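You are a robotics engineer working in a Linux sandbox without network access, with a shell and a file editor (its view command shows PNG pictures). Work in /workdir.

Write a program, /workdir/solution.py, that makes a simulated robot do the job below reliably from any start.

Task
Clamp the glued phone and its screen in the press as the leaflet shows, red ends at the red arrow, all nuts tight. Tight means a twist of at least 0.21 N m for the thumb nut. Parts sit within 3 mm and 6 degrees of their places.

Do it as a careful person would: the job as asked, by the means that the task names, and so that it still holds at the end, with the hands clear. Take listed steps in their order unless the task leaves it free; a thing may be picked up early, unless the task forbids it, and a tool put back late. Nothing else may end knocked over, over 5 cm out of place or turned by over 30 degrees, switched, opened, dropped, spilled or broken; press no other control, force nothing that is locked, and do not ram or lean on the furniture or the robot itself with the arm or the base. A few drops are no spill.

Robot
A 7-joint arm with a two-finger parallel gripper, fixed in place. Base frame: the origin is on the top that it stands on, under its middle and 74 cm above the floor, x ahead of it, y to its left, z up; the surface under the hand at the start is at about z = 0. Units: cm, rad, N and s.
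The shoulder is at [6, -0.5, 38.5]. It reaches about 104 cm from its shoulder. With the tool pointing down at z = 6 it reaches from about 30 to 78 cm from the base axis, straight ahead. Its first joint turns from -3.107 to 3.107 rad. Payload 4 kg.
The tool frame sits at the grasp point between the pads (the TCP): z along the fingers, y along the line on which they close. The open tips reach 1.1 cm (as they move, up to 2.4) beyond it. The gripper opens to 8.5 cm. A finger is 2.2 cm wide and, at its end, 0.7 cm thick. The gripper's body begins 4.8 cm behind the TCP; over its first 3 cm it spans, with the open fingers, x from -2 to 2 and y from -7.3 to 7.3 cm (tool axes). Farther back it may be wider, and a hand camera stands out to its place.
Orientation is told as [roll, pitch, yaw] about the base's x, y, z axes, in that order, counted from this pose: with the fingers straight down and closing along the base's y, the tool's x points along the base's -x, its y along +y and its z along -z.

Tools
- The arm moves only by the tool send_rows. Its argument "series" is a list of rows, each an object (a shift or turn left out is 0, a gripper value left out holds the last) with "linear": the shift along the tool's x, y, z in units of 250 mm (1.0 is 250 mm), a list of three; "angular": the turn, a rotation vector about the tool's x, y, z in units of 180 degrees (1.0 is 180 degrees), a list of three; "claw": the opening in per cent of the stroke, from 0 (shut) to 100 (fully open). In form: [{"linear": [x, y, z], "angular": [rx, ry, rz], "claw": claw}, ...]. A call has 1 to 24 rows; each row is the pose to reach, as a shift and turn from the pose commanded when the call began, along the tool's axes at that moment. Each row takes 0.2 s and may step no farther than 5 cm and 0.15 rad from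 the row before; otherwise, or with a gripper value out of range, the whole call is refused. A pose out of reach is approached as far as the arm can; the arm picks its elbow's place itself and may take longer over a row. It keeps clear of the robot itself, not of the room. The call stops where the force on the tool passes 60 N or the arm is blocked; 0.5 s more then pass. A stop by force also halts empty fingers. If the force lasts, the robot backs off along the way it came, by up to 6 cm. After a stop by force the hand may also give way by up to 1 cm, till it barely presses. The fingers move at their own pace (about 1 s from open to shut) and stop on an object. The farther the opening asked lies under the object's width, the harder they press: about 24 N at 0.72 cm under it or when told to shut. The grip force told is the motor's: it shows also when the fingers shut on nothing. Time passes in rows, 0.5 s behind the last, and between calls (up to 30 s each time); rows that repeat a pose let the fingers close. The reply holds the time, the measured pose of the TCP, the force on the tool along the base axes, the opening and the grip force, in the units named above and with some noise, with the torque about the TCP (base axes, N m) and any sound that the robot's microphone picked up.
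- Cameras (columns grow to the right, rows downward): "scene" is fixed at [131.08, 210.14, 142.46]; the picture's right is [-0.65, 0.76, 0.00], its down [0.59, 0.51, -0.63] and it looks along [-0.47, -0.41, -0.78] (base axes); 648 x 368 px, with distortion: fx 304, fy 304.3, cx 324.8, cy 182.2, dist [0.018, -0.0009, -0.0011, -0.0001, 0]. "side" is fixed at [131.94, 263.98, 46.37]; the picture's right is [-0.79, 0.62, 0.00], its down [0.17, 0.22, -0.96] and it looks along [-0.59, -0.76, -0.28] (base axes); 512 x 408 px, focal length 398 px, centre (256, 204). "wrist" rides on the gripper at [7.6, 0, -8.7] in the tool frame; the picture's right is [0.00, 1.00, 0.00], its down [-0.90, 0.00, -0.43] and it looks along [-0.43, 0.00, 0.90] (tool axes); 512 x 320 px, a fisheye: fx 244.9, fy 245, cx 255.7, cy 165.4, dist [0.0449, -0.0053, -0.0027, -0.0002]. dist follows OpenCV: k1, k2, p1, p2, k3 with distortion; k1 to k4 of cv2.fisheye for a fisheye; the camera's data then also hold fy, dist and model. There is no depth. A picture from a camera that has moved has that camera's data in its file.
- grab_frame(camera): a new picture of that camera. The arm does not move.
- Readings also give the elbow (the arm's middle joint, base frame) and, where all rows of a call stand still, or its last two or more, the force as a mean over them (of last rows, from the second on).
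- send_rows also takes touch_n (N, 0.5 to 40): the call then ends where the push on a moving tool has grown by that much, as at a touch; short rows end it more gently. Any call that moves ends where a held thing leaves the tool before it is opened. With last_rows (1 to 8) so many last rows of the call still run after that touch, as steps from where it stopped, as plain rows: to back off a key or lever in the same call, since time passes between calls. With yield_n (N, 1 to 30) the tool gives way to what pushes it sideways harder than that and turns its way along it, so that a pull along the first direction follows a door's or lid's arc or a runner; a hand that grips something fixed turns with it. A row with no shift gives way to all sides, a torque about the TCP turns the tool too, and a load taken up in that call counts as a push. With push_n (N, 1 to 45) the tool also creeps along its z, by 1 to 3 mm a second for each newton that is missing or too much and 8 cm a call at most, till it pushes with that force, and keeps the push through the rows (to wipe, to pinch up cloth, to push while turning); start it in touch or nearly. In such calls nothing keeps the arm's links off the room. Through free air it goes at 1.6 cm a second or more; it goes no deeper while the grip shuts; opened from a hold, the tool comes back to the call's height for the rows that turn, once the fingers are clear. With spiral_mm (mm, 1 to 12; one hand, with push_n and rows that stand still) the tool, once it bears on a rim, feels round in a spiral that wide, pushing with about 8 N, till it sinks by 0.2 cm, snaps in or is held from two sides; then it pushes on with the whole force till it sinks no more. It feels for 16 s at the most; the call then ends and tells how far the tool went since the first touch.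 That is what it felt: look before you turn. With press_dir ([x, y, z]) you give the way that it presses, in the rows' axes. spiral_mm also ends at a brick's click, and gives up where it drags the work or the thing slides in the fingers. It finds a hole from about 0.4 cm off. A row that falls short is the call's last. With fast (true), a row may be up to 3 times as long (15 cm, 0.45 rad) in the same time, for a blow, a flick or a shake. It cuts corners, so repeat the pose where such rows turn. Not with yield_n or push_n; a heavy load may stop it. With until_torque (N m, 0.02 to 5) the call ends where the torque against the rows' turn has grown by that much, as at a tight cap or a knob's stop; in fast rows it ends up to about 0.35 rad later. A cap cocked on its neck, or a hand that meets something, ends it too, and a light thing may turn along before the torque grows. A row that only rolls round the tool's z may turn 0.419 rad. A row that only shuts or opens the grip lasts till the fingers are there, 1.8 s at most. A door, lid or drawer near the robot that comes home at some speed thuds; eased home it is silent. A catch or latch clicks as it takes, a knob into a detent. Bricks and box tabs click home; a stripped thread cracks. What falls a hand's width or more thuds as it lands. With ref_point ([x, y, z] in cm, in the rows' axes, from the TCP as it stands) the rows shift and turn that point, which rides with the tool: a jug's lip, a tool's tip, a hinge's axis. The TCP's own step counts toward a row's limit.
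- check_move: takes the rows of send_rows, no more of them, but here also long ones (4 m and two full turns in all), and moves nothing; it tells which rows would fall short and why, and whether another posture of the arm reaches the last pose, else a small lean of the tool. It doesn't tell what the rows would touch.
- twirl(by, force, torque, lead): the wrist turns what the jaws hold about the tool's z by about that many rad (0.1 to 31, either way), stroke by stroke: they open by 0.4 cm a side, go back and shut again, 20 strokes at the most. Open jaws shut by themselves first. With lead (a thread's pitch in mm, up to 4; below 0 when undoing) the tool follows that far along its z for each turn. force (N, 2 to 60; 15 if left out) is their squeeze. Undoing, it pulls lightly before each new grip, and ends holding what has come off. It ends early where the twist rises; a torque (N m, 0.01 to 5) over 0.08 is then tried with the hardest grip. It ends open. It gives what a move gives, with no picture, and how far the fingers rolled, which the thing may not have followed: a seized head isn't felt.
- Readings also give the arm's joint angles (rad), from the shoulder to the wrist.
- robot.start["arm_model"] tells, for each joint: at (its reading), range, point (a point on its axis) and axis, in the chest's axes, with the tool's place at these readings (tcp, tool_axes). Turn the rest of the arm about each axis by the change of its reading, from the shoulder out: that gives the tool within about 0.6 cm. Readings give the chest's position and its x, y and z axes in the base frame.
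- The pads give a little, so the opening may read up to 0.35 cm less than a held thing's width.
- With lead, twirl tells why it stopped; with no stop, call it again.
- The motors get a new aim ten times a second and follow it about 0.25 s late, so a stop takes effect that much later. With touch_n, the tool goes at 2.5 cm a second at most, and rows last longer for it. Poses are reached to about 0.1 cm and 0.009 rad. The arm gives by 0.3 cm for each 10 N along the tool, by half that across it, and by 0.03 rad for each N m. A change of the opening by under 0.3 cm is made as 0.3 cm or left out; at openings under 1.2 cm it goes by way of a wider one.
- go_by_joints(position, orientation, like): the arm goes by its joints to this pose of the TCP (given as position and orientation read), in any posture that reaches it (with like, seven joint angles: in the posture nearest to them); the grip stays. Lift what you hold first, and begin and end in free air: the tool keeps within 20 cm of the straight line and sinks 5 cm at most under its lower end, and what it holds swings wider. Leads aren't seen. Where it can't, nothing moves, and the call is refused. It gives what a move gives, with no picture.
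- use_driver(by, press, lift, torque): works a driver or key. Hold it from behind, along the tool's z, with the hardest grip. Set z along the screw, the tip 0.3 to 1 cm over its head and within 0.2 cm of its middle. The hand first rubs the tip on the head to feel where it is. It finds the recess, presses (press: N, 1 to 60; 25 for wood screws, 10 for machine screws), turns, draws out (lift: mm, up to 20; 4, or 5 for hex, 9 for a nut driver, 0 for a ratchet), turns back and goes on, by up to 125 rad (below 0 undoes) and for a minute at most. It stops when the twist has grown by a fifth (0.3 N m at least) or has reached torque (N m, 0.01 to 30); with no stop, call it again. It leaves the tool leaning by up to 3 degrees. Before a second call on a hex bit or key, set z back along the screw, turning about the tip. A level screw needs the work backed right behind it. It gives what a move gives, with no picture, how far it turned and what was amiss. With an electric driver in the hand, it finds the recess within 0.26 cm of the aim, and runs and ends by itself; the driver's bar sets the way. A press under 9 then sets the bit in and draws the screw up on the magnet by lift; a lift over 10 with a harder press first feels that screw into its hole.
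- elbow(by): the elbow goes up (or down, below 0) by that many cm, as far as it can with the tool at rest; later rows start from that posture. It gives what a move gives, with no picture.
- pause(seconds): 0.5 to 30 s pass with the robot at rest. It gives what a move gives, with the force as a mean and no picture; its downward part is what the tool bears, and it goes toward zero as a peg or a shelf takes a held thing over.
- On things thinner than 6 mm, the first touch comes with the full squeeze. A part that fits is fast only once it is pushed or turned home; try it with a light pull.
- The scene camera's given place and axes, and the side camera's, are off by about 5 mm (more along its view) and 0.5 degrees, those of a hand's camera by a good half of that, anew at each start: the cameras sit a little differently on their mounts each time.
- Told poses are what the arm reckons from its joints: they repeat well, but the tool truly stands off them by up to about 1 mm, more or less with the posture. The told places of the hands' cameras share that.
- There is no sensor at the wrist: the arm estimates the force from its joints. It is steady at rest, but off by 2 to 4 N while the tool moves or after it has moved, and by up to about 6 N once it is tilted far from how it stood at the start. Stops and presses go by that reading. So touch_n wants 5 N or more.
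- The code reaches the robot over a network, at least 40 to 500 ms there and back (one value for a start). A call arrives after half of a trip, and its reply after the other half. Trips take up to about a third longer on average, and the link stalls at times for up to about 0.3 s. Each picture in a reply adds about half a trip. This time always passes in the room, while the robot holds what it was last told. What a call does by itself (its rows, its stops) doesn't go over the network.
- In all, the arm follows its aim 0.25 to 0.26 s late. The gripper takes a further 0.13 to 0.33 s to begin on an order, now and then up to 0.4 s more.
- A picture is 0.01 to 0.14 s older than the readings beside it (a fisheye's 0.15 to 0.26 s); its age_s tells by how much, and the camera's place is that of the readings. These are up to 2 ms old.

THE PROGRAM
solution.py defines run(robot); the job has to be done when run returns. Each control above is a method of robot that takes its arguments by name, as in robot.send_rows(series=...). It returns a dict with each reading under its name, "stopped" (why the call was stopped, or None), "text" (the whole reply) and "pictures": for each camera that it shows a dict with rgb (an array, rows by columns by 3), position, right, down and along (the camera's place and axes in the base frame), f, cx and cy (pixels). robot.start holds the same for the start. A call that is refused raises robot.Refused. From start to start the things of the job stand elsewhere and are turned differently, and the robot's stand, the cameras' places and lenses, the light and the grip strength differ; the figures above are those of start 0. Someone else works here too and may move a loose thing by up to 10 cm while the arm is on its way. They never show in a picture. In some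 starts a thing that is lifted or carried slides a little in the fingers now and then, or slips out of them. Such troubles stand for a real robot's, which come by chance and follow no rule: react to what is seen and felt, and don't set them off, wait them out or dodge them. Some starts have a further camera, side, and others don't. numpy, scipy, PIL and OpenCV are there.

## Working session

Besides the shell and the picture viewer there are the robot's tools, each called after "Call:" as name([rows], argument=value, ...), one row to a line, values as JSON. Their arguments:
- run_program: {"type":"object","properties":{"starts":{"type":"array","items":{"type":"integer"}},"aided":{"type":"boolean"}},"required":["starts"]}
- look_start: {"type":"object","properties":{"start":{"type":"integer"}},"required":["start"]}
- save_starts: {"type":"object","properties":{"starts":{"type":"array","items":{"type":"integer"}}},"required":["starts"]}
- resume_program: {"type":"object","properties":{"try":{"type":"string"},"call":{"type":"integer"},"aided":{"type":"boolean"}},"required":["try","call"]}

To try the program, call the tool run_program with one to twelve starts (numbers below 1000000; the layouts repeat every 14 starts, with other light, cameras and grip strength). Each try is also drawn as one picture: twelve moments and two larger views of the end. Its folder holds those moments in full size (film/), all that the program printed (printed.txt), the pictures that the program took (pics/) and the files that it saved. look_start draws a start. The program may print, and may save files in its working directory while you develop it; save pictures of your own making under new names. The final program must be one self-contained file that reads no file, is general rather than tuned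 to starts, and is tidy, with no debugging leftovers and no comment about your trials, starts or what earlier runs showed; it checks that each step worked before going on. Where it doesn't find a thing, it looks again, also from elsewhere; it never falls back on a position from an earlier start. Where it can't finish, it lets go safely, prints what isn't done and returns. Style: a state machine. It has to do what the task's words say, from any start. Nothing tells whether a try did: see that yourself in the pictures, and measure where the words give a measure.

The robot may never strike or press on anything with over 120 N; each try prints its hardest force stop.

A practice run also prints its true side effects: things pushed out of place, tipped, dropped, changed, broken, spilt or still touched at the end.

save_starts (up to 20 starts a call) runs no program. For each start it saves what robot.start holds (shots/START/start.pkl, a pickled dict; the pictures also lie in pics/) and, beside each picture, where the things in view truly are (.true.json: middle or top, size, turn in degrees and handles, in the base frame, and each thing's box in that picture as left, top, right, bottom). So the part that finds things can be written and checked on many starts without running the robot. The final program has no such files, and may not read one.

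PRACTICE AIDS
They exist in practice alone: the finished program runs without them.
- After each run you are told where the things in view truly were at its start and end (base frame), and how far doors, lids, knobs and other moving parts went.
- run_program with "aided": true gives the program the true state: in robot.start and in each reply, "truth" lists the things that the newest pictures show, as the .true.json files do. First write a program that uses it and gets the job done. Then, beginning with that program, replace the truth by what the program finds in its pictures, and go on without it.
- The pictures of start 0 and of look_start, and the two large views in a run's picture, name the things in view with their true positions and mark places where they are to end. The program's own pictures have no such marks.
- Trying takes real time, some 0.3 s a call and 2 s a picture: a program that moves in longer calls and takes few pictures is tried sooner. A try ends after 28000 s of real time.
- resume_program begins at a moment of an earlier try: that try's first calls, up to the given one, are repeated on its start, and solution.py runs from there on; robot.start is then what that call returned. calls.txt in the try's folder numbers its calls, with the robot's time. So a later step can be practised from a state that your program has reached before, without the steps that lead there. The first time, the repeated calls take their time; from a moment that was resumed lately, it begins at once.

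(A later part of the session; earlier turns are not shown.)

```bash
cd /workdir; cat dev/src/55_things.py dev/src/60_bench.py
```

```text
# ---------------------------------------------------------------------------- the things

def patch(x, y):
    return grid(*(np.arange(low, high + 0.01, 0.4) for low, high in (x, y)))


def ring(radius):
    return radius * about(Z, np.arange(12) * math.pi / 6)[:, :2, 0]


def border(x, y):
    return np.r_[patch((-x, x), (y, y)), patch((-x, x), (-y, -y)), patch((x, x), (-y, y)), patch((-x, -x), (-y, y))]


def slab(length, width, z, rounding=0.0):
    x, y = length / 2 - rounding, width / 2 - rounding
    return Solid.span((-x, x), (-y, y), z, rounding)


def disc(diameter, z, x=0.0, y=0.0):
    return Solid.rod(x, y, z, diameter / 2)


@dataclass(eq=False)
class Kind:
    """A kind of thing, in a frame at the middle of its underside. Red ends point along -x."""
    name: str
    body: list
    outlines: list
    pattern: list  # colours, or with '-' their absence, that show from above at these places
    pattern_height: float
    looks_alike: int = 1  # in so many positions of a full turn; 0 for round things
    count: int = 1
    width: float = 0.0  # between the fingers
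    tip_height: float = 0.0  # of the finger tips over the underside

    @property
    def is_round(self):
        return self.looks_alike == 0

    @property
    def middle(self):
        return self.body[0].pose[:3, 3]

    @property
    def opaque(self):
        return self.body[1:] if self is PLATE else self.body


HOLES = [(-6.99, 0), (6.99, 0), (-4, -3.73), (4, 3.73), (-4, 3.73), (4, -3.73)]
POSTS = [(-9, -4.5), (9, 4.5), (-9, 4.5), (9, -4.5)]
BASE_TOP, POST_TOP = 1.4, 8.2

BASE = Kind(
    'base', [slab(21, 12.4, (0, BASE_TOP))] + [disc(0.8, (BASE_TOP, POST_TOP), *post) for post in POSTS],
    [Outline.around(PALER, slab(21, 12.4, (BASE_TOP,) * 2)),
     Outline(np.array([(-9.9, 0, BASE_TOP), (-8.1, 1.45, BASE_TOP), (-8.1, -1.45, BASE_TOP)]), REDDER)]
    + [Outline.around(DARKER, disc(0.85, (BASE_TOP,) * 2, *hole)) for hole in HOLES],
    [('pale', border(9.6, 5.2)), ('red', patch((-9.4, -8.2), (-0.8, 0.8))), ('-pale', border(11.8, 7.4))], BASE_TOP)
PEG = Kind(
    'peg', [disc(1.4, (1, 3.3)), disc(0.8, (0, 3.8))],
    [Outline.around(PEG_BLUE, disc(1.4, (1, 3.2)), disc(0.8, (3.8, 3.8)))],
    [('blue', ring(0.3)), ('-blue', ring(2.6))], 2.2,
    looks_alike=0, count=6, width=1.4, tip_height=1.6)
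PAD = Kind(
    'pad', [slab(12.3, 5.8, (0, 1))],
    [Outline.around(PAD_GREEN, slab(12.3, 5.8, (0, 1), 0.8))],
    [('green', border(5.2, 2)), ('-green', border(7.2, 4))], 1.5,
    looks_alike=2, count=2, width=5.8, tip_height=0.2)
PHONE = Kind(
    'phone', [slab(12.38, 5.86, (0, 0.7))],
    [Outline.around(DARKER, slab(11.62, 5.04, (0.7, 0.7), 0.55)),
     Outline.around(REDDER, Solid.span((-5.81, -4), (-2.45, 2.45), (0.6, 0.6))),
     Outline.around((0.3, 0.3, 0), Solid.span((-3.16, 4.73), (-2.42, 1.01), (0.6, 0.6)))],
    [('red', patch((-5.2, -4.8), (-1.6, 1.6))), ('pale', patch((-2, 3.6), (-1.6, 0))), ('dark', patch((-3.6, 5.2), (1.8, 1.8)))], 1.5,
    width=5.86, tip_height=0.12)
SCREEN = Kind(
    'screen', [slab(12.38, 5.86, (0, 0.25))],
    [Outline.around(DARKER, slab(12.38, 5.86, (0, 0.25), 0.8)),
     Outline.around(REDDER, Solid.span((-5.88, -4.52), (-1.67, 1.67), (0.25, 0.25)))],
    [('red', patch((-5.4, -5), (-1.2, 1.2))), ('navy', patch((-3.2, 0), (-2, 2))), ('navy', patch((0.4, 5.2), (-2, 2)))], 1.3,
    width=5.86, tip_height=-0.06)
PLATE = Kind(
    'plate', [slab(20.6, 11.6, (0, 1)), disc(3.2, (1, 3.8))],
    [Outline.around(BLUER, slab(20.6, 11.6, (0, 1))), Outline.around(DARKER, disc(3.2, (2, 3.8)))],
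    [('pale', border(9.2, 4.8)), ('dark', ring(0.5)), ('-pale', border(11.6, 7))], 1.5,
    looks_alike=2, width=3.2, tip_height=1.7)
BUSH = Kind(
    'bush', [disc(2, (0, 1.4))],
    [Outline.around(BUSH_RED, disc(2, (0, 1.4)))],
    [('red', ring(0.6)), ('-red', ring(2))], 1.0,
    looks_alike=0, count=4, width=2.0, tip_height=0.3)
NUT = Kind(
    'nut', [disc(3, (0, 1.5))],
    [Outline.around(None, disc(2.98, (1.5, 1.5))), Outline.around(DARKER, disc(0.85, (1.5, 1.5)))],
    [('brass', ring(1)), ('-brass', ring(2.6))], 1.3,
    looks_alike=0, count=4, width=3.0, tip_height=0.3)
CARTON = Kind(
    'carton', [slab(20, 13, (0, 9))],
    [Outline.around(PALER, slab(20, 13, (9, 9)))],
    [('pale', patch((-8.8, -3.2), (-5.2, 5.2))), ('pale', patch((3.2, 8.8), (-5.2, 5.2))), ('brass', patch((-0.4, 0.4), (-5.6, 5.6)))], 9,
    looks_alike=2)
RACK = Kind(
    'rack', [slab(11.8, 7.3, (0, 1.5))],
    [Outline.around(PALER, slab(11.8, 7.3, (1.5, 1.5)))],
    [('pale', border(5.2, 2.8)), ('wood', border(7.2, 4.8))], 1.5,
    looks_alike=2)
RISERS = [Solid.span(sorted((2 * x, 13.4 * x)), sorted((2 * y, 7 * y)), (0.6, 1.2)) for x in (-1, 1) for y in (-1, 1)]
TRAY = Kind(
    'tray', [slab(29.4, 16.4, (0, 0.6))] + RISERS,
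    [Outline.around(BLUER, slab(29.4, 16.4, (0, 0.6)))],
    [('-wood', border(13.6, 7.2)), ('navy', border(11, 4.4)), ('wood', border(16, 9.6))], 0.6,
    looks_alike=2)
BOARD = shift([0, -9.6, 0.45]) @ about(X, math.pi / 3)
LEAFLET = Kind(
    'leaflet', [Solid.span((-21, 21), (0, 30), (-0.5, 0)).moved(BOARD), Solid.span((-21, 21), (-9.6, 9.6), (0, 1))],
    [Outline.around(BLUER, Solid.span((-21, 21), (0, 29.7), (0, 0)).moved(BOARD))],
    [('pale', patch((x - 6, x + 6), (-8.8, -2))) for x in (-13, 0, 13)] + [('wood', patch((-20, 20), (-13, -10.6)))]
    + [('wood', patch((x - 1.2, x + 1.2), (-12, -8.4))) for x in (-23.2, 23.2)], 1.0)


FLATS = (PAD, PHONE, SCREEN)
FIXTURES = (LEAFLET, CARTON, BASE, TRAY, RACK)
PARTS = (PLATE, PAD, PHONE, SCREEN, NUT, BUSH, PEG)
SPINS = np.arange(24) * math.pi / 12
PEG_END_FOR_END = shift(4.72 * Z) @ about(X, math.pi)


@dataclass(eq=False)
class Thing:
    kind: Kind
    pose: np.ndarray

    @property
    def solids(self):
        return [solid.moved(self.pose) for solid in self.kind.body]

    @property
    def middle(self):
        return apply(self.pose, [self.kind.middle])[0]

    @property
    def is_lying(self):
        return self.kind.is_round and tilt_of(self.pose) > 0.8

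    @property
    def underside(self):
        return self.middle[2] - (self.kind.width / 2 if self.is_lying else self.kind.middle[2])

    @property
    def slack(self):
        """How far a rough pose may be off, in the base's axes."""
        if self.is_lying:
            return 1, 1, 0.3, 0.05, 0.05, 0.3
        if self.kind in FLATS + (PLATE,):
            return 1, 1, 0.8, 0.15, 0.15, 0.1
        return 1, 1, 0.05 if self.underside < 0.3 else 0.3, 0, 0, 0.1

    def has_colour(self, colour, point):
        """Whether the thing shows that colour at about that point, seen from above."""
        local = apply(invert(self.pose), [point])[0] if not self.is_lying else point - self.middle
        return any(name == colour and norm(marks - local[:2]).min() < 0.9 for name, marks in self.kind.pattern)

    def measured(self, views, blockers, reach):
        """The thing as the pictures show it, and how well they bear that out."""
        def fitted(thing):
            pose, support = fit(self.kind.outlines, thing.pose, views, self.slack, blockers, reach, shift(thing.middle))
            return Thing(self.kind, pose), support

        results = [fitted(self)]
        if self.kind is PEG and self.is_lying:
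            results.append(fitted(Thing(PEG, results[0][0].pose @ PEG_END_FOR_END)))
        return max(results, key=lambda result: result[1])

    def resting(self, beneath):
        """The pose in which a flat thing would come to rest here, on what is beneath it."""
        stance = level(*self.pose[:2, 3], 0, yaw_of(self.pose))
        spots = grid(*(np.linspace(0.1 - half, half - 0.1, 41) for half in self.kind.body[0].half[:2]), [1])
        slope_x, slope_y, height = linprog(Z, -spots, -ground(apply(stance, spots), beneath), bounds=(None, None)).x
        return stance @ shift(height * Z) @ turn([slope_y, -slope_x, 0])

    def on_table(self):
        return Thing(self.kind, shift(-self.underside * Z) @ self.pose)

    def towed(self, spot, pull):
        """The poses that a flat thing passes through when that spot on it is drawn along; the rest trails behind."""
        poses, step, spread = [self.pose], pull / 8, norm(self.kind.body[0].extent) ** 2 / 3
        for _ in range(8):
            point = apply(poses[-1], [spot])[0]
            lever = (point - poses[-1][:3, 3]) * (1, 1, 0)
            swing = about(Z, np.cross(lever, step)[2] / (lever @ lever + spread))
            poses.append(shift(point + step) @ swing @ shift(-point) @ poses[-1])
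        return np.array(poses)

    def lies_at(self, pose):
        """Whether the thing lies as it would in that pose."""
        off = self.middle - Thing(self.kind, pose).middle
        turns = rotation_of(invert(alike(self.kind, pose)) @ self.pose) * (1, 1, not self.kind.is_round)
        return norm(off[:2]) < 0.27 and abs(off[2]) < 0.35 and norm(turns).min() < 0.07

    def toppled(self, yaw):
        """A round thing that stands here, laid on its side with its top pointing that way."""
        x, y, floor = self.pose[:3, 3]
        return Thing(self.kind, level(x, y, floor + self.kind.width / 2, yaw) @ about(Y, math.pi / 2) @ shift(-self.kind.middle))


def alike(kind, poses):
    """All the poses in which the kind lies as it does in those given."""
    variants = about(Z, SPINS if kind.is_round else np.arange(kind.looks_alike) * math.pi)
    if kind in (BUSH, NUT):
        variants = np.r_[variants, variants @ shift(2 * kind.middle) @ about(X, math.pi)]
    return (np.reshape(poses, (-1, 1, 4, 4)) @ variants).reshape(-1, 4, 4)


def solids_of(things):
    return [solid for thing in things for solid in thing.solids]


def ground(points, things):
    """The height of the broad things that lie at the points, 0 on the bare table."""
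    heights = np.zeros(len(points))
    for solid in solids_of(things):
        if solid.extent[:2].min() > 2 and tilt_of(solid.pose) < 0.3:
            column = Solid(level(*solid.pose[:3, 3], yaw_of(solid.pose)), (*solid.half[:2], 100), solid.radius)
            heights = np.maximum(heights, (column.distance(points) < 0) * (solid.pose[2, 3] + solid.half[2]))
    return heights


def spot(kind, views, area, blockers, beneath=()):
    """Things at the rough poses where the kind's pattern shows in the area, with its score, the likeliest first."""
    cell = 0.4
    axes = [np.arange(-half, half, cell) for half in area.half[:2]]
    places = apply(area.pose, grid(*axes, [0])) * (1, 1, 0)
    places[:, 2] = ground(places, beneath)
    points = places + kind.pattern_height * Z
    maps, total = {name.strip('-'): 0 for name, _ in kind.pattern}, 1e-9
    for view in views:
        rays = view.eye[:3, 3] - points
        weight, pixels = view.shows(points, blockers) * rays[:, 2].clip(0) / norm(rays) ** 3, view.pixels(points)
        maps = {name: values + weight * sample(view.shades[name], pixels) for name, values in maps.items()}
        total += weight
    maps = {name: (values / total).reshape(len(axes[0]), -1).astype(np.float32) for name, values in maps.items()}
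    yaws = np.arange(0, 2 * math.pi / kind.looks_alike, 0.09) if kind.looks_alike else [0.0]
    best, best_yaw = np.zeros((2, len(axes[0]), len(axes[1])), np.float32)
    for yaw in yaws:
        score = 1
        for name, marks in kind.pattern:
            cells = np.round(marks @ about(Z, yaw)[:2, :2].T / cell).astype(int)
            radius = np.abs(cells).max()
            kernel = np.zeros((2 * radius + 1,) * 2, np.float32)
            np.add.at(kernel, tuple((cells + radius).T), 1 / len(cells))
            share = cv2.filter2D(maps[name.strip('-')], -1, kernel)
            score = score * (1 - share if name[0] == '-' else share)
        best_yaw[score > best], best = yaw, np.maximum(best, score)
    peaks = np.flatnonzero((best > 0.08) & (best >= cv2.dilate(best, np.ones((5, 5)))))
    return [(Thing(kind, level(*places[peak], yaw_of(area.pose) + best_yaw.flat[peak])), best.flat[peak])
            for peak in sorted(peaks, key=lambda peak: -best.flat[peak])]


def locate(kind, views, area, blockers, others, fallen=False):
    """The things of a kind that the pictures show in the area, apart from the others, the surest first.

    Fallen things may lie on their side and on top of the others.
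    """
    def is_other(rough):
        if not fallen:
            return kind.is_round and ground(rough.middle[None], others)[0] > 0
        return kind.is_round and any(other.has_colour(kind.pattern[0][0], rough.middle) for other in others)

    candidates = []
    roughs = [(rough, score) for rough, score in spot(kind, views, area, blockers, others * fallen) if not is_other(rough)]
    for rough, score in roughs[:2 * kind.count + 3]:
        near = sorted(views, key=lambda view: norm(view.eye[:3, 3] - rough.middle) + 200 * ~view.shows(rough.middle, blockers))[:4]
        thing, support = rough.measured(near, blockers, 0.8 if kind.is_round else 1.5)
        if kind.is_round and support < 0.9 and fallen:
            lying, other = max((rough.toppled(yaw).measured(near, blockers, 0.8) for yaw in SPINS[:12:2]), key=lambda pair: pair[1])
            if other > support + 0.1:
                thing, support = lying, other
        if support > (0.5 if kind in PARTS else 0.3):
            candidates.append((score * support, thing))
    found = [other for other in others if other.kind is kind]
    known = len(found)
    for _, thing in sorted(candidates, key=lambda pair: -pair[0]):
        if all(norm(thing.middle - other.middle) > max(0.9 * kind.width, 1) for other in found):
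            found.append(thing)
    return found[known:]


# ---------------------------------------------------------------------------- what is known of the bench

HEADROOM = 4.3  # the arm travels higher than anything small that may stand about
CAMERA_SLACK = (0.3, 0.3, 0.6, 0.01, 0.01, 0.01)


class Bench:
    """Takes the pictures and keeps what they tell of the room, the loose things and the press."""

    def __init__(self, arm):
        self.arm = arm
        self.camera = Camera(arm.robot.start['pictures']['wrist'], arm.pose)
        self.table, self.walls = None, []
        self.things = []
        self.seated = []  # the parts in the press, posed in the base's frame
        self.held = None  # the part in the hand, posed in the tool's frame
        self.viewpoints = []

    def every(self, *kinds):
        return [thing for thing in self.things if thing.kind in kinds]

    @property
    def base(self):
        return self.every(BASE)[0]

    @property
    def stack(self):
        return [Thing(part.kind, self.base.pose @ part.pose) for part in self.seated]

    def blockers(self):
        """What may stand in the way of a look."""
        press = self.stack if self.every(BASE) else []
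        return STAND + [solid.moved(thing.pose) for thing in self.every(LEAFLET, CARTON) + press for solid in thing.kind.opaque]

    def obstacles(self, without=None):
        return STAND + self.walls + [CEILING] + solids_of([thing for thing in self.things + self.stack if thing is not without])

    def airspace(self):
        floor = HEADROOM if self.every(LEAFLET) else TALLEST
        solids = [solid for solid in self.obstacles() if solid.top > floor]
        return Space(self.arm.kinematics, solids + [FLOOR.moved(shift(Z * floor))], self.arm.opening,
                     self.held.solids if self.held else ())

    def look(self):
        self.arm.rest()
        picture = self.arm.robot.grab_frame(camera='wrist')['pictures']['wrist']
        return View(self.camera, picture, self.arm.pose, self.arm.opening)

    def look_from(self, tools, costs):
        """Takes a picture from the best of these tool poses, given what each costs besides its posture."""
        space = self.airspace()
        clear = np.isfinite(costs) & (space.hand_gap(tools) > 2)
        order = np.flatnonzero(clear)[np.argsort(costs[clear])][:80]
        if not len(order):
            raise Trouble('there is no free place to look from')
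        joints, strain = self.arm.postures(tools[order], space)
        best = np.argmin(strain + costs[order])
        if not np.isfinite(strain[best]):
            raise Trouble('no place to look from is in reach')
        self.arm.travel(joints[best], space)
        return self.look()

    def look_at(self, point, distance, bearing):
        """A picture of the point from about that distance, with the camera on about that side."""
        yaw, pitch, farther = grid(np.arange(-6, 6) * math.pi / 6, (-0.9, -0.6, -0.3, 0, 0.3, 0.6), (1, 1.4, 2)).T
        aim = apply(self.camera.mount, np.multiply.outer(distance * farther, (0, -0.1, 1)))
        tools = shift(point) @ about(Z, bearing + yaw) @ DOWNWARD @ about(Y, pitch) @ shift(-aim)
        eyes = (tools @ self.camera.mount)[:, :3, 3]
        hidden = np.array([any(solid.hides(eye, point + Z) for solid in self.blockers()) for eye in eyes])
        slant = np.arccos(unit(eyes - point)[:, 2])
        return self.look_from(tools, np.abs(yaw) + 2 * np.maximum(0, slant - 0.45) + 2 * (farther - 1) + 5 * hidden)

    def look_around(self):
        """Three pictures from high up, which tell where the table and the walls are."""
        x, y = self.arm.pose[:2, 3] - self.arm.kinematics.shoulder[:2]
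        azimuth = np.clip(math.atan2(y, x), -1, 1)
        x, y = self.arm.kinematics.shoulder[:2] + 42 * np.array([math.cos(azimuth), math.sin(azimuth)])
        views = [self.look_from((level(x, y, 42, azimuth + yaw) @ DOWNWARD)[None], np.zeros(1))
                 for yaw in np.array([2, 0, -2]) * math.copysign(1, self.arm.joints[6])]
        self.camera.balance(views)
        self.measure_room(views)
        return views

    def measure_room(self, views):
        self.table = find_table(views)
        self.walls = find_walls(self.table, views)

    def look_over(self, views, count):
        """These pictures and more, up to the count, until they cover the table."""
        while len(views) < count and (view := self.next_view(views)):
            views = views + [view]
            if not self.things:
                self.measure_room(views)
        return views

    def next_view(self, views):
        """A picture from where most is to be seen that these views leave out; None if little is left."""
        shoulder = self.arm.kinematics.shoulder * (1, 1, 0)
        cells = grid(np.arange(-100, 120, 6), np.arange(-110, 110, 6), [0])
        cells = cells[(self.table.distance(cells) < 3) & (norm(cells - shoulder) < 110) & (STAND[1].distance(cells) > 1)]
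        cells[::3, 2] = 9
        blockers = self.blockers()

        def quality(eye):
            local = apply(invert(eye), cells)
            seen = sample(self.camera.mask(STROKE), self.camera.pixels(local))
            for solid in blockers:
                seen *= ~solid.hides(eye[:3, 3], cells)
            return seen * np.minimum(1, 50 ** 2 * eye[2, 3] / norm(local) ** 3)

        radius, azimuth, yaw, pitch = grid((32, 46, 60, 72), np.arange(-2.1, 2.2, 0.3), np.arange(-2, 2.1), (0, 0.45, -0.45)).T
        tools = shift(shoulder + 34 * Z) @ about(Z, azimuth) @ shift(np.outer(radius, X)) @ about(Z, yaw) @ DOWNWARD @ about(Y, pitch)
        tools = tools[self.table.distance(tools[:, :3, 3] * (1, 1, 0)) < 5]
        for earlier in self.viewpoints[-12:]:
            tools = tools[apart(tools, earlier) > 8]
        have = sum(quality(view.eye) for view in views) + np.zeros(len(cells))
        gains = np.array([np.minimum(quality(eye), np.maximum(0, 2 - have)) @ np.exp(-have) for eye in tools @ self.camera.mount])
        if gains.max(initial=0) < 8:
            return None
        view = self.look_from(tools, -2.5 * np.log(gains + 1e-3))
        self.viewpoints.append(view.tool)
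        return view

    def calibrate(self, views):
        """Finds the base and, from its holes and edges, how the camera sits on the hand."""
        results, before = [], self.camera.correction
        for rough, score in spot(BASE, views, self.table, self.blockers())[:4]:
            self.camera.correction = np.eye(4)
            pose, support = fit(BASE.outlines, rough.pose, views, rough.slack, self.blockers(), 1.5, camera_slack=CAMERA_SLACK)
            results.append((support > 0.7, score, pose, self.camera.correction))
        found, _, pose, correction = max(results, key=lambda result: result[:2], default=(False,) * 4)
        self.camera.correction = correction if found else before
        if not found:
            raise Trouble('the base is not to be seen')
        self.things = [thing for thing in self.things if thing.kind is not BASE] + [Thing(BASE, pose)]

    def take_stock(self, kinds, views, area, fallen=False):
        """Looks for those things of these kinds that are not yet known."""
        covered = [part for part in self.stack if part.kind in FLATS][:-1]
        for kind in kinds:
            if self.missing(kind):
                others = self.things + [part for part in self.stack if all((part.pose != low.pose).any() for low in covered)]
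                self.things += locate(kind, views, area, self.blockers(), others, fallen)[:self.missing(kind)]

    def missing(self, kind):
        return kind.count - sum(thing.kind is kind for thing in self.things + self.seated + [self.held] * bool(self.held))

    def review(self, views, area):
        """Brings what is known of the area up to date: what is gone is forgotten, and what is missing is looked for."""
        views = [self.past_load(view) for view in views]

        def is_in_view(thing):
            return area.distance(thing.middle) < 0 and any(view.shows(thing.middle + Z, self.blockers()) for view in views)

        if is_in_view(self.base) and not self.follow_press(views):
            self.find_press(views)
        for thing in filter(is_in_view, self.every(TRAY, RACK) + self.every(*PARTS)):
            if not self.follow(thing, views) and thing.kind in PARTS:
                self.things.remove(thing)
        self.take_stock(PARTS, views, area, fallen=True)

    def follow(self, thing, views):
        """Measures a loose thing anew; returns whether the pictures show it about where it was."""
        blockers = self.blockers() + self.base.solids[1:]
        seen, support = thing.measured(views, blockers, 0.9)
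        if support < 0.55:
            return False
        thing.pose = seen.pose
        if not thing.kind.is_round:
            beneath = [other for other in self.things + self.stack if other.middle[2] < thing.middle[2]]
            pose, other = fit(thing.kind.outlines, thing.resting(beneath), views, (0.3, 0.3, 0.04, 0.002, 0.002, 0.03), blockers, 0.4)
            if other > support - 0.12:
                thing.pose = pose
        return True

    def past_load(self, view):
        return view.without([solid.moved(self.held.pose) for solid in self.held.kind.opaque]) if self.held else view

    def measure_press(self, pose, views, reach):
        covered = any(part.kind is PLATE for part in self.seated)  # the plate dims what is under it
        marks = [part.kind.outlines[0].moved(part.pose) for part in self.seated if part.kind in ((BUSH, NUT) if covered else (PEG,))]
        outlines = (BASE.outlines[:1] if covered else BASE.outlines) + marks
        solids = BASE.body + [solid.moved(part.pose) for part in self.seated for solid in part.kind.opaque]
        blockers = STAND + solids_of(self.every(LEAFLET, CARTON)) + [solid.moved(pose) for solid in solids]
        return fit(outlines, pose, views, (reach, reach, 0.05, 0, 0, 0.06 * reach), blockers, reach)

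    def follow_press(self, views):
        """Measures the base, with the parts in it, anew; returns whether it is about where it was."""
        pose, support = self.measure_press(self.base.pose, [self.past_load(view) for view in views], 0.5)
        if support > 0.5:
            self.base.pose = pose
        return support > 0.5

    def find_press(self, views):
        """Finds the base again after it has been moved."""
        roughs = spot(BASE, views, self.table, STAND)[:4]
        pose, support = max((self.measure_press(rough.pose, views, 1.5) for rough, _ in roughs),
                            key=lambda pair: pair[1], default=(None, 0))
        if support < 0.5:
            raise Trouble('the base is not to be seen')
        self.base.pose = pose

    def follow_held(self, view):
        """Measures how the part sits in the fingers; returns whether the picture shows it there."""
        kind = self.held.kind
        pads = view.tool @ shift(Z * (tip_reach(view.opening) - 0.5))
        slack = (0.4, 0.02, 0.4, 0.01, 0.1, 0.1 if kind is PLATE else 0.01)
        squash = np.diag([1, view.opening / kind.width if kind is PAD else 1, 1, 1])
        outlines = [outline.moved(squash) for outline in kind.outlines]
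        pose, support = fit(outlines, view.tool @ self.held.pose, [view], slack, reach=0.7, frame=pads)
        if support > 0.5:
            self.held.pose = invert(view.tool) @ pose
        return support > 0.5
```

```bash
cd /workdir; cat dev/src/70_plan.py dev/src/50_room.py; cat dev/trace.py
```

```text
# ---------------------------------------------------------------------------- choosing grasps

LEANS = np.radians(np.arange(-60, 61, 12))
SLIGHT_LEANS = np.radians([-8, -6, -4, -2, 2, 4, 6, 8])  # for a nut whose post the upright hand does not reach
LOOK_BACK = 11  # so far before a grasp the hand stops for its first picture
OPEN_BY = (1.9, 0.9)  # so much wider than a part the fingers open: where there is room, and where there is not
RELEASE_BY = 0.9
PARKING_COST, TOWING_COST = 10.0, 28.0
HANDY = 48  # the arm works best this far from its shoulder


def ways_out(tools):
    """Straight ways to a part and away with it: between the hand's axis and the vertical, or bent away from the stand."""
    back = -tools[:, :3, 2]
    places, plate = tools[:, :2, 3], STAND[0].corners()[:, :2]
    away = np.c_[unit(places - np.clip(places, plate.min(0) + 2, plate.max(0) - 2)), np.zeros(len(tools))]
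    return LOOK_BACK * unit(np.array([unit(back + Z), back, unit(back + Z) + 0.5 * away, back + 0.5 * away]))


def leaning(opening, leans):
    """Tool poses whose fingers close on the z axis with their lowest corner at z = 0."""
    across = -1.1 * np.clip(leans / 0.8, -1, 1)
    rise = (1.1 - np.abs(across)) * np.abs(np.sin(leans))
    tips = np.outer(across, X) + tip_reach(opening) * Z
    return shift(np.outer(rise, Z)) @ DOWNWARD @ about(Y, leans) @ shift(-tips)


def grasps(thing):
    """Tool poses that grip the thing as it lies, and how awkward each is."""
    kind, stance = thing.kind, thing.pose @ shift(Z * thing.kind.tip_height)
    spins, offsets, leans = SPINS, (0,), np.r_[LEANS, SLIGHT_LEANS] if kind is NUT else LEANS
    if kind in FLATS:
        spins, offsets, leans = (0, math.pi), (0, -1.5, 1.5, -3, 3, -4.5, 4.5), LEANS[1:-1]
    elif thing.is_lying:
        stance = level(*thing.middle[:2], thing.underside + 0.15, math.atan2(thing.pose[1, 2], thing.pose[0, 2]))
        spins, offsets = (0, math.pi), (0.7, 0, -0.7) if kind is PEG else (0, -0.4, 0.4)
    spin, offset, lean = grid(spins, offsets, leans).T
    tools = stance @ shift(np.outer(offset, X)) @ about(Z, spin) @ leaning(kind.width, lean)
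    return tools, 0.6 * np.abs(offset - offsets[0]) + 3 * lean ** 2


@dataclass
class Move:
    """A tool pose to work at, the way from there to where the hand comes from, and the posture at that place."""
    cost: float = np.inf
    tool: np.ndarray = None
    way: np.ndarray = None
    joints: np.ndarray = None
    opening: float = 0.0
    pull: np.ndarray = None  # for drawing a part along

    def __bool__(self):
        return self.tool is not None


def cheapest(moves):
    return min(moves, key=lambda move: move.cost, default=Move())


class Planner:
    """Weighs up the ways to take a part and to set it down."""

    def __init__(self, arm, bench):
        self.arm, self.bench = arm, bench
        self.failed = []  # tool poses at which the work went wrong

    def rate(self, tools, ways, extra, opening, floor, thing=None):
        """Those of the tool poses that the hand can get to on one of the ways, the cheapest first.

        The finger tips may go down to the floor, and so are not kept off what lies lower. The thing
        is what they go for: it is not in their way, but has to get clear of the stand itself.
        """
        kinematics, spare = self.arm.kinematics, 0.05 if thing else 0.02  # a part that is still to be measured needs leeway
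        extra = extra + np.zeros(len(tools))
        for tool in self.failed:
            extra += 4 * (norm(tools[:, :3, 3] - tool[:3, 3]) + 3 * norm(rotation_of(invert(tool) @ tools)) < 1.4)
        space = Space(kinematics, [solid for solid in self.bench.obstacles(thing) if solid.top > floor + 0.3], opening)
        body = np.vstack([solid.corners() for solid in space.hand[4:]])
        lowest = (tools[:, 2, :3] @ body.T).min(1) + tools[:, 2, 3]
        index = np.flatnonzero(np.isfinite(extra) & (lowest > floor + 1.2) & (tools[:, 2, 2] < -0.4))
        if not len(index):
            return []
        joints, costs = self.arm.postures(tools[index], space, spare)
        moves, left = [], np.isfinite(costs)
        for number, way in enumerate(np.broadcast_to(ways, (len(ways), len(tools), 3))[:, index]):
            chosen = np.flatnonzero(left)
            if not len(chosen):
                break
            shifts = shift(np.multiply.outer((0, 0.12, 0.3, 0.45, 0.65, 1), way[chosen]))
            gap = np.min([space.hand_gap(moved @ tools[index[chosen]], 2.0) for moved in shifts], axis=0)
            if thing and opening:
                gap = np.minimum(gap, STAND[0].distance(apply(shifts, thing.solids[0].skin())).min((0, 2), initial=2.0))
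            starts, reached = kinematics.solve(shifts[-1] @ tools[index[chosen]], joints[chosen], 6, spare)
            fine = reached & is_usable(starts) & (gap > 0.2) & (space.arm_gap(starts) > 0.5)
            total = costs[chosen] + extra[index[chosen]] + 2 * np.maximum(0, 1.5 - gap) ** 2 + 0.1 * number
            moves += [Move(total[i], tools[index[chosen[i]]], way[chosen[i]], starts[i], opening) for i in np.flatnonzero(fine)]
            left[chosen[fine & (gap > 1)]] = False
        return sorted(moves, key=lambda move: move.cost)

    def placing(self, held, goals, height, drop, extra=0.0, thing=None):
        """The best way to set the held part down on one of the goals, coming from where its underside is that high.

        Where the finger tips stand out below the part, it may be let go above the goal by up to the drop.
        """
        kind = held.kind
        tools, floor = goals @ invert(held.pose), Thing(kind, goals[0]).underside
        tips = np.vstack([solid.corners() for solid in finger_solids(kind.width)[:2]])
        lifts = np.clip(floor - 0.1 - (tools[:, 2, :3] @ tips.T).min(1) - tools[:, 2, 3], 0, None)
        extra = extra + 3 * tilt_of(tools) ** 2 + np.where(lifts < drop, 2 * lifts, np.inf)
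        ways = np.outer(height - floor - lifts, Z)[None]
        return cheapest(self.rate(shift(np.outer(lifts, Z)) @ tools, ways, extra, kind.width + RELEASE_BY, floor, thing))

    def seating(self, held, seat, thing=None):
        """The best way to bring the held part to its seat. A nut needs a hand that is about upright, to be turned."""
        goals = alike(held.kind, self.bench.base.pose @ seat)
        tilts = tilt_of(goals @ invert(held.pose)) * (held.kind is NUT)
        extra = np.where(tilts < 0.17, 15 * tilts, np.inf)
        return self.placing(held, goals, POST_TOP + 1.6, 1.2 if held.kind is BUSH else 0.3, extra, thing)

    def parking(self, held, seat):
        """The best way to set the held part down on a free spot of the table, from where it can be taken to its seat.

        A round part that cannot be stood up is laid down with its top toward the robot.
        """
        kind, table = held.kind, self.bench.table
        radius, azimuth = grid(np.arange(34, 67, 2), np.arange(-1.8, 1.8, 0.05)).T
        spots = self.arm.kinematics.shoulder * (1, 1, 0) + radius[:, None] * about(Z, azimuth)[:, :3, 0]
        room = np.min([solid.distance(spots + 0.5 * Z) for solid in self.bench.obstacles()], axis=0)
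        edge = (table.extent[:2] - np.abs(apply(invert(table.pose), spots)[:, :2])).min(1)
        room = np.minimum(room, edge - 3) - max(norm(kind.body[0].extent[:2]), 2.5)
        costs = np.where(room > 0.8, 0.04 * norm(spots - self.arm.pose[:3, 3]) + 0.4 * np.maximum(0, 4 - room), np.inf)
        best = Move()
        for _ in range(10):
            index = costs.argmin()
            if costs[index] >= best.cost or best.cost < PARKING_COST:
                break
            standing = Thing(kind, shift(spots[index]))
            choices = [standing.pose @ about(Z, SPINS)]
            if kind.is_round:
                lying = [standing.toppled(azimuth[index] + math.pi + swing).pose for swing in (-0.6, -0.3, 0, 0.3, 0.6)]
                choices = [alike(kind, standing.pose), alike(kind, lying)]
            move = next(filter(None, (self.placing(held, goals, HEADROOM + 2.2, 2.0, costs[index]) for goals in choices)), Move())
            if move:
                move.cost = move.cost / 3 + min(self.picking(Thing(kind, move.tool @ held.pose).on_table(), seat).cost, 40)
            best = cheapest([best, move])
            costs[norm(spots - spots[index]) < 6] = np.inf
        return best

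    def picks(self, thing, without):
        """The ways to grip the thing, the cheapest first."""
        tools, awkward = grasps(thing)
        moves = []
        for spare, extra in zip(OPEN_BY, (0, 1.5)):
            if cheapest(moves).cost > extra:
                moves += self.rate(tools, ways_out(tools), awkward + extra, thing.kind.width + spare, thing.underside, without)
        return sorted(moves, key=lambda move: move.cost)

    def picking(self, thing, seat):
        """The best way to take the thing, counting what it then costs to seat it or, failing that, to park it."""
        best, weighed = Move(), []
        for pick in self.picks(thing, thing):
            held = Thing(thing.kind, invert(pick.tool) @ thing.pose)
            axis = held.pose[:3, 2] if thing.kind.is_round else held.pose[:3]
            if pick.cost < best.cost and not any(np.allclose(axis, other, atol=0.01) for other in weighed):
                weighed.append(axis)
                if seat is not None:
                    upright = abs(held.pose[2, 2]) if thing.kind in (BUSH, NUT) else -held.pose[2, 2]
                    pick.cost += min(self.seating(held, seat, thing).cost, PARKING_COST + 6 * (upright < 0.55))
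                best = cheapest([best, pick])
        return best

    def first_to_pull(self, moves, pull, thing):
        """The first of these moves from which the hand can go on along the pull."""
        for move in moves[:6]:
            along = shift(np.outer((0.33, 0.67, 1), pull)) @ move.tool
            if len(self.rate(along, move.way[None], 0, move.opening, thing.underside, thing)) == 3:
                move.pull = pull
                return move
        return Move()

    def tows(self, thing):
        """Spots on a flat thing and pulls to draw them along by, the most promising first."""
        others = [other for other in self.bench.things + self.bench.stack if other is not thing]
        trays = self.bench.every(TRAY)
        solids = [STAND[1]] + solids_of([other for other in others if other not in trays])
        body, options = thing.kind.body[0], []
        for along, heading, length in grid((-2.4, 0, 4) if thing.kind is PHONE else (-4.6, 0, 4.6), SPINS[::2], (4.5, 8)):
            spot = np.array([along, -0.7 * (thing.kind is PHONE), body.top])  # on the phone's battery, clear of the glue
            pull = length * about(Z, heading)[:3, 0]
            poses = thing.towed(spot, pull)
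            rims = apply(poses[1:], body.skin()[:64]).reshape(-1, 3)
            room = min(min(solid.distance(rims * (1, 1, 0) + Z).min() for solid in solids), 2)
            if room < 0.3 or self.bench.table.distance(rims * (1, 1, 0)).max() > 0.1:
                continue
            climb = (ground(rims, trays) - rims[:, 2]).max()
            on_tray = (ground(apply(poses, [spot])[:, 0], trays) > 0).mean()
            end = Thing(thing.kind, Thing(thing.kind, poses[-1]).resting(trays))
            cost = min(cheapest(self.picks(end, thing)).cost, 15) + 0.2 * abs(self.arm.radius(end.middle) - HANDY) + 0.2 * length
            options.append((cost + 3 * max(climb, 0) + 2 * on_tray - room, spot, pull))
        return [option[1:] for option in sorted(options, key=lambda option: option[0])]

    def towing(self, thing):
        """The best way to draw a flat thing, with the shut finger tips on top of it, to where it can be taken."""
        spin, lean = grid(SPINS, LEANS).T
        for spot, pull in self.tows(thing):
            tools = shift(apply(thing.pose, [spot])[0]) @ about(Z, spin) @ leaning(0, lean)
            moves = self.rate(tools, ways_out(tools), 3 * lean ** 2, 0, thing.underside, thing)
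            if move := self.first_to_pull(moves, pull, thing):
                return move
        return Move()

    def nudging(self, thing):
        """The best way to get the finger tips round a round thing, however it lies, and slide it into the open."""
        floor = thing.underside
        opening = 2 * norm(np.vstack([solid.skin() for solid in thing.solids]) - thing.middle).max() + 0.7
        spin, aside, lean = grid(SPINS, (0, -0.7, 0.7), LEANS[1:-1]).T
        tools = level(*thing.middle[:2], floor + 0.2, 0) @ about(Z, spin) @ shift(np.outer(aside, X)) @ leaning(thing.kind.width, lean)
        moves = self.rate(tools, ways_out(tools), 3 * lean ** 2 + np.abs(aside), opening, floor, thing)
        pulls = 3.5 * about(Z, SPINS)[:, :3, 0]
        solids = [solid for solid in self.bench.obstacles(thing) if solid.top > floor + 0.3]
        room = np.min([solid.distance(thing.middle + np.multiply.outer((0.4, 1), pulls)) for solid in solids], axis=0).sum(0)
        return next(filter(None, (self.first_to_pull(moves, pull, thing) for pull in pulls[np.argsort(-room)[:8]])), Move())

    def turning(self, nut):
        """The best way to bring the fingers round a nut that sits on its post."""
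        spin, lean = grid(SPINS, np.r_[0, SLIGHT_LEANS]).T
        tools = nut.pose @ shift(Z * NUT.tip_height) @ about(Z, spin) @ leaning(NUT.width, lean)
        return cheapest(self.rate(tools, 4 * Z[None], 15 * np.abs(lean), NUT.width + 1.2, POST_TOP))

# ---------------------------------------------------------------------------- the room

FLOOR = Solid.span((-300, 300), (-300, 300), (-50, 0))
CEILING = Solid.span((-300, 300), (-300, 300), (94, 150))
TALLEST = 28


def warmth(colours):
    return (colours[..., 0] - colours[..., 2]) / (colours[..., 0] + colours[..., 2] + 0.02)


def find_table(views):
    """The table's top, from the wood's colour and its straight edges."""
    axis = np.arange(-130, 150)
    points = grid(axis, axis, [0])
    total, colours = np.zeros(len(points)), np.zeros((len(points), 3))
    for view in views:
        distance = norm(points - view.eye[:3, 3])
        weight = view.shows(points, STAND) * (distance < 135) / distance ** 2
        total += weight
        colours += weight[:, None] * sample(view.colours, view.pixels(points))
    colours = cv2.GaussianBlur((colours / (total[:, None] + 1e-12)).reshape(len(axis), -1, 3), (0, 0), 0.7)
    warm, seen = warmth(colours), cv2.erode((total > 0).astype(np.uint8).reshape(len(axis), -1), np.ones((7, 7)))
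    wood = cv2.morphologyEx(((warm > 0.195) & (warm < 0.36) & (colours[..., 1] > 0.4)).astype(np.uint8), cv2.MORPH_OPEN, np.ones((4, 4)))
    count, labels, stats, _ = cv2.connectedComponentsWithStats(cv2.dilate(wood, np.ones((13, 13))))
    if count < 2:
        raise Trouble('the table is not to be seen')
    top = labels == 1 + stats[1:, cv2.CC_STAT_AREA].argmax()
    slopes = np.stack(np.gradient(np.clip(warm, 0.08, 0.22)), -1)[top & (seen > 0)]
    places = points[(top & (seen > 0)).ravel(), :2]

    def straightness(yaw):
        normals = about(Z, yaw)[:2, :2].T
        return sum((np.bincount((places @ n + 300).astype(int), slopes @ n) ** 2).sum() for n in normals)

    yaw = max(np.radians(np.arange(0.25, 90, 0.5)), key=straightness)
    low, high = np.percentile(apply(about(Z, -yaw), points[(top & (wood > 0)).ravel()]), (0.2, 99.8), axis=0)
    return Solid(about(Z, yaw) @ shift((low + high) / 2), tuple((high - low) / 2))


def find_walls(table, views):
    """A wall is taken to stand at each edge of the table beyond which the brownish floor does not show."""
    walls = []
    for side in range(4):
        frame, edge, length = table.pose @ about(Z, side * math.pi / 2), table.half[side % 2], table.half[1 - side % 2]
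        beyond = apply(frame, grid(edge + np.arange(4, 14, 2), np.arange(-length, length, 2), [0]))
        seen = np.concatenate([warmth(sample(view.colours, view.pixels(beyond)))[view.shows(beyond, STAND)] for view in views])
        if len(seen) < 100 or (seen > 0.07).mean() < 0.3:
            walls.append(Solid.span((edge - 2, 300), (-300, 300), (-50, 150)).moved(frame))
    return walls


import pickle, time, traceback
_log = open('log.txt', 'w'); _views = []; _job = [None]; _state = ['']; _t0 = time.time()
def _P(*a): print(*a, file=_log, flush=True)
_said = []
def print(*a, **k):
    import builtins
    if 'file' in k or len(_said) < 8 or not str(a[0]).startswith('Setback'): builtins.print(*([str(a[0])[:60]] if str(a[0]).startswith('Setback') else a), **k)
    if 'file' not in k: _said.append(a)
def _f(v, n=2): return np.round(np.asarray(v, float), n).tolist()
_NAMES = {'base': 'press base', 'peg': 'stop peg', 'pad': 'silicone pad', 'phone': 'glued phone', 'screen': 'new screen', 'plate': 'clear press plate', 'bush': 'spring bush', 'nut': 'thumb nut'}
_truth = [None]; _H = dict(base=8.2, peg=3.8, pad=1, phone=.7, screen=.3, plate=3.8, bush=1.4, nut=1.5)
def _vs_truth(kind, pose):
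    ts = [t for t in _truth[0] or [] if t['name'] == _NAMES.get(kind.name)]
    if not ts: return ''
    c = apply(pose, [[0, 0, _H[kind.name] / 2]])[0]; t = min(ts, key=lambda t: norm(c - t['centre']))
    return f"err {_f(c - t['centre'])} yaw {0 if kind.is_round else (math.degrees(yaw_of(pose)) - t['yaw'] + 90) % 180 - 90:.1f} tilt {math.degrees(tilt_of(pose)):.1f}/{t['tilt']}"
class _Robot:
    def __init__(s, r): s._r = r; s.start = r.start; s.Refused = r.Refused; s.n = 0
    def __getattr__(s, name):
        def call(**k):
            s.n += 1
            try: r = getattr(s._r, name)(**k)
            except s._r.Refused as e: _P(f'  #{s.n}', name, 'REFUSED', e, _f(_job[0].arm.joints), '->', _f(k.get('like', [])), _f(k.get('position', []), 1)); raise
            if name == 'grab_frame': _truth[0] = r.get('truth'); s.picture = r['pictures'][k['camera']]
            elif name != 'pause':
                opts = {a: b for a, b in k.items() if a not in ('series', 'position', 'orientation', 'like', 'press_dir')}
                if 'series' in k and 'claw' in k['series'][0]: opts['claw'] = round(k['series'][0]['claw'])
                if name != 'go_by_joints' or r.get('stopped') or _VERBOSE:
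                    _P(f'  #{s.n}', name, opts or '', 't', round(r.get('time_s', 0)), _f(r.get('position', [])), 'F', _f(r.get('contact_force', []), 0), 'op', r.get('opening'), r.get('stopped') or '', *([r.get('fingers rolled'), r.get('strokes'), _f(r['ft_torque']), _f(r['orientation'], 3), _f(r['joint angles'], 2)] if name == 'twirl' else []))
                for key in r:
                    if 'sound' in key and r[key]: _P('   SOUND', r[key])
                if 'short' in r.get('text', ''): _P('   TEXT', r['text'][:400].replace('\n', ' | '))
            return r
        return call
_VERBOSE = False
_fit = fit
def fit(outlines, pose, views, slack, *a, **k):
    p, s = _fit(outlines, pose, views, slack, *a, **k)
    if _state[0] not in ('survey', 'calibrate', 'search', 'examine') or 'camera_slack' in k and s > 0.5:
        kind = next(x for x in FIXTURES + PARTS if x.outlines[0].tint is outlines[0].tint and x.outlines[0].points.shape == outlines[0].points.shape and np.allclose(x.outlines[0].points[:, ::2], outlines[0].points[:, ::2]))
        _P(f'  fit {kind.name} v{len(_views) - 1}x{len(views)} s={s:.2f} d={_f(p[:3, 3] - pose[:3, 3])} r={_f(np.degrees(rotation_of(p @ invert(pose))), 1)} z={p[2, 3]:.2f}', _vs_truth(kind, p), *([_f(views[0].camera.correction[:3, 3]), _f(np.degrees(rotation_of(views[0].camera.correction)))] if 'camera_slack' in k else []))
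    return p, s
_look = Bench.look
def _look2(self):
    v = _look(self); j = _job[0]
    _views.append(dict(picture=self.arm.robot.picture, tool=v.tool, opening=v.opening, joints=self.arm.joints, truth=_truth[0], state=_state[0], call=self.arm.robot.n, correction=self.camera.correction, gain=self.camera.gain,
                       things=[(t.kind.name, t.pose) for t in self.things], seated=[(t.kind.name, t.pose) for t in self.seated], held=self.held and (self.held.kind.name, self.held.pose), part=j.part and (j.part.kind.name, j.part.pose)))
    return v
Bench.look = _look2
_states = {}
def _pack(x):
    if isinstance(x, Kind): return ('@kind', x.name)
    if isinstance(x, (Thing, Solid, Move, Step)): return ('@' + type(x).__name__, {k: _pack(v) for k, v in vars(x).items()})
    if isinstance(x, (list, tuple)): return [_pack(v) for v in x]
    return copy.deepcopy(x)
def _unpack(x):
    if isinstance(x, tuple) and x and isinstance(x[0], str) and x[0] == '@kind': return next(k for k in FIXTURES + PARTS if k.name == x[1])
    if isinstance(x, tuple) and x and isinstance(x[0], str) and x[0][:1] == '@': return globals()[x[0][1:]](**{k: _unpack(v) for k, v in x[1].items()})
    if isinstance(x, list): return [_unpack(v) for v in x]
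    return x
def _keep(j, name):
    b = j.bench
    _states.setdefault(j.arm.robot.n, dict(state=name, job={k: _pack(v) for k, v in vars(j).items() if k not in ('arm', 'bench', 'planner', 'views') and not callable(v)},
        bench={k: _pack(v) for k, v in vars(b).items() if k not in ('arm', 'camera')}, camera=(b.camera.correction, b.camera.gain)))
def _wrap(name):
    f = getattr(Job, name)
    def g(self, *a):
        _state[0] = name; _P(f'{name.upper()} #{self.arm.robot.n} {self.steps[0].kind.name if self.steps else ""} left {len(self.steps)} ({time.time() - _t0:.0f}s)', *a)
        if not a: _keep(self, name)
        before = list(self.bench.things); r = f(self, *a)
        if name in ('choose', 'carry', 'park', 'reach_nut') and self.move and getattr(r, '__name__', '') not in ('choose', 'examine', 'tighten', 'reach_nut', 'search'): _P(f'  move cost {self.move.cost:.1f} at {_f(self.move.tool[:3, 3], 1)} lean {math.degrees(tilt_of(self.move.tool)):.0f} q {_f(self.move.joints, 1)}', '' if self.move.pull is None else f'pull {_f(self.move.pull, 1)}')
        if name in ('examine', 'search'): _P('  things', [(t.kind.name, _f(t.middle, 1), round(math.degrees(tilt_of(t.pose))), _vs_truth(t.kind, t.pose)) for t in self.bench.things if t not in before])
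        if name in ('calibrate', 'examine', 'search'): _P('  missing', {k.name: self.bench.missing(k) for k in FIXTURES + PARTS if self.bench.missing(k)}, 'walls', len(self.bench.walls))
        return r
    setattr(Job, name, g)
for _n in 'survey calibrate choose take carry park seat screw confirm after_setback search drag tighten reach_nut recover finish give_up unscrew examine'.split():
    if hasattr(Job, _n): _wrap(_n)
def run(robot):
    r = _Robot(robot); first = None
    if '_RESUME' in globals():
        folder, n = _RESUME; d = pickle.load(open(f'/workdir/runs/{folder}/states.pkl', 'rb')); now = r.start; r.start = d['start']; r.n = n; st = d['states'][n]
        j = Job(r); j.arm.note(robot.pause(seconds=0.5)); r.n += 1; b = j.bench; b.camera.correction, b.camera.gain = st['camera']
        for k, v in st['job'].items(): setattr(j, k, _unpack(v))
        for k, v in st['bench'].items(): setattr(b, k, _unpack(v))
        j.part = next((t for t in b.things if j.part and t.kind is j.part.kind and np.allclose(t.pose, j.part.pose)), j.part)
        first = getattr(j, st['state']); _states.update({k: v for k, v in d['states'].items() if k < n})
    else: j = Job(r)
    _job[0] = j
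    if '_prepare' in globals(): first = _prepare(j) or first
    try:
        if first:
            def once(): del j.survey; return first
            j.survey = once
        j.run()
    except Exception: _P(traceback.format_exc()); print(traceback.format_exc()[-600:])
    finally:
        pickle.dump(dict(views=_views), open('views.pkl', 'wb'))
        pickle.dump(dict(start={k: v for k, v in r.start.items() if k != 'truth'}, states=_states), open('states.pkl', 'wb'))
```

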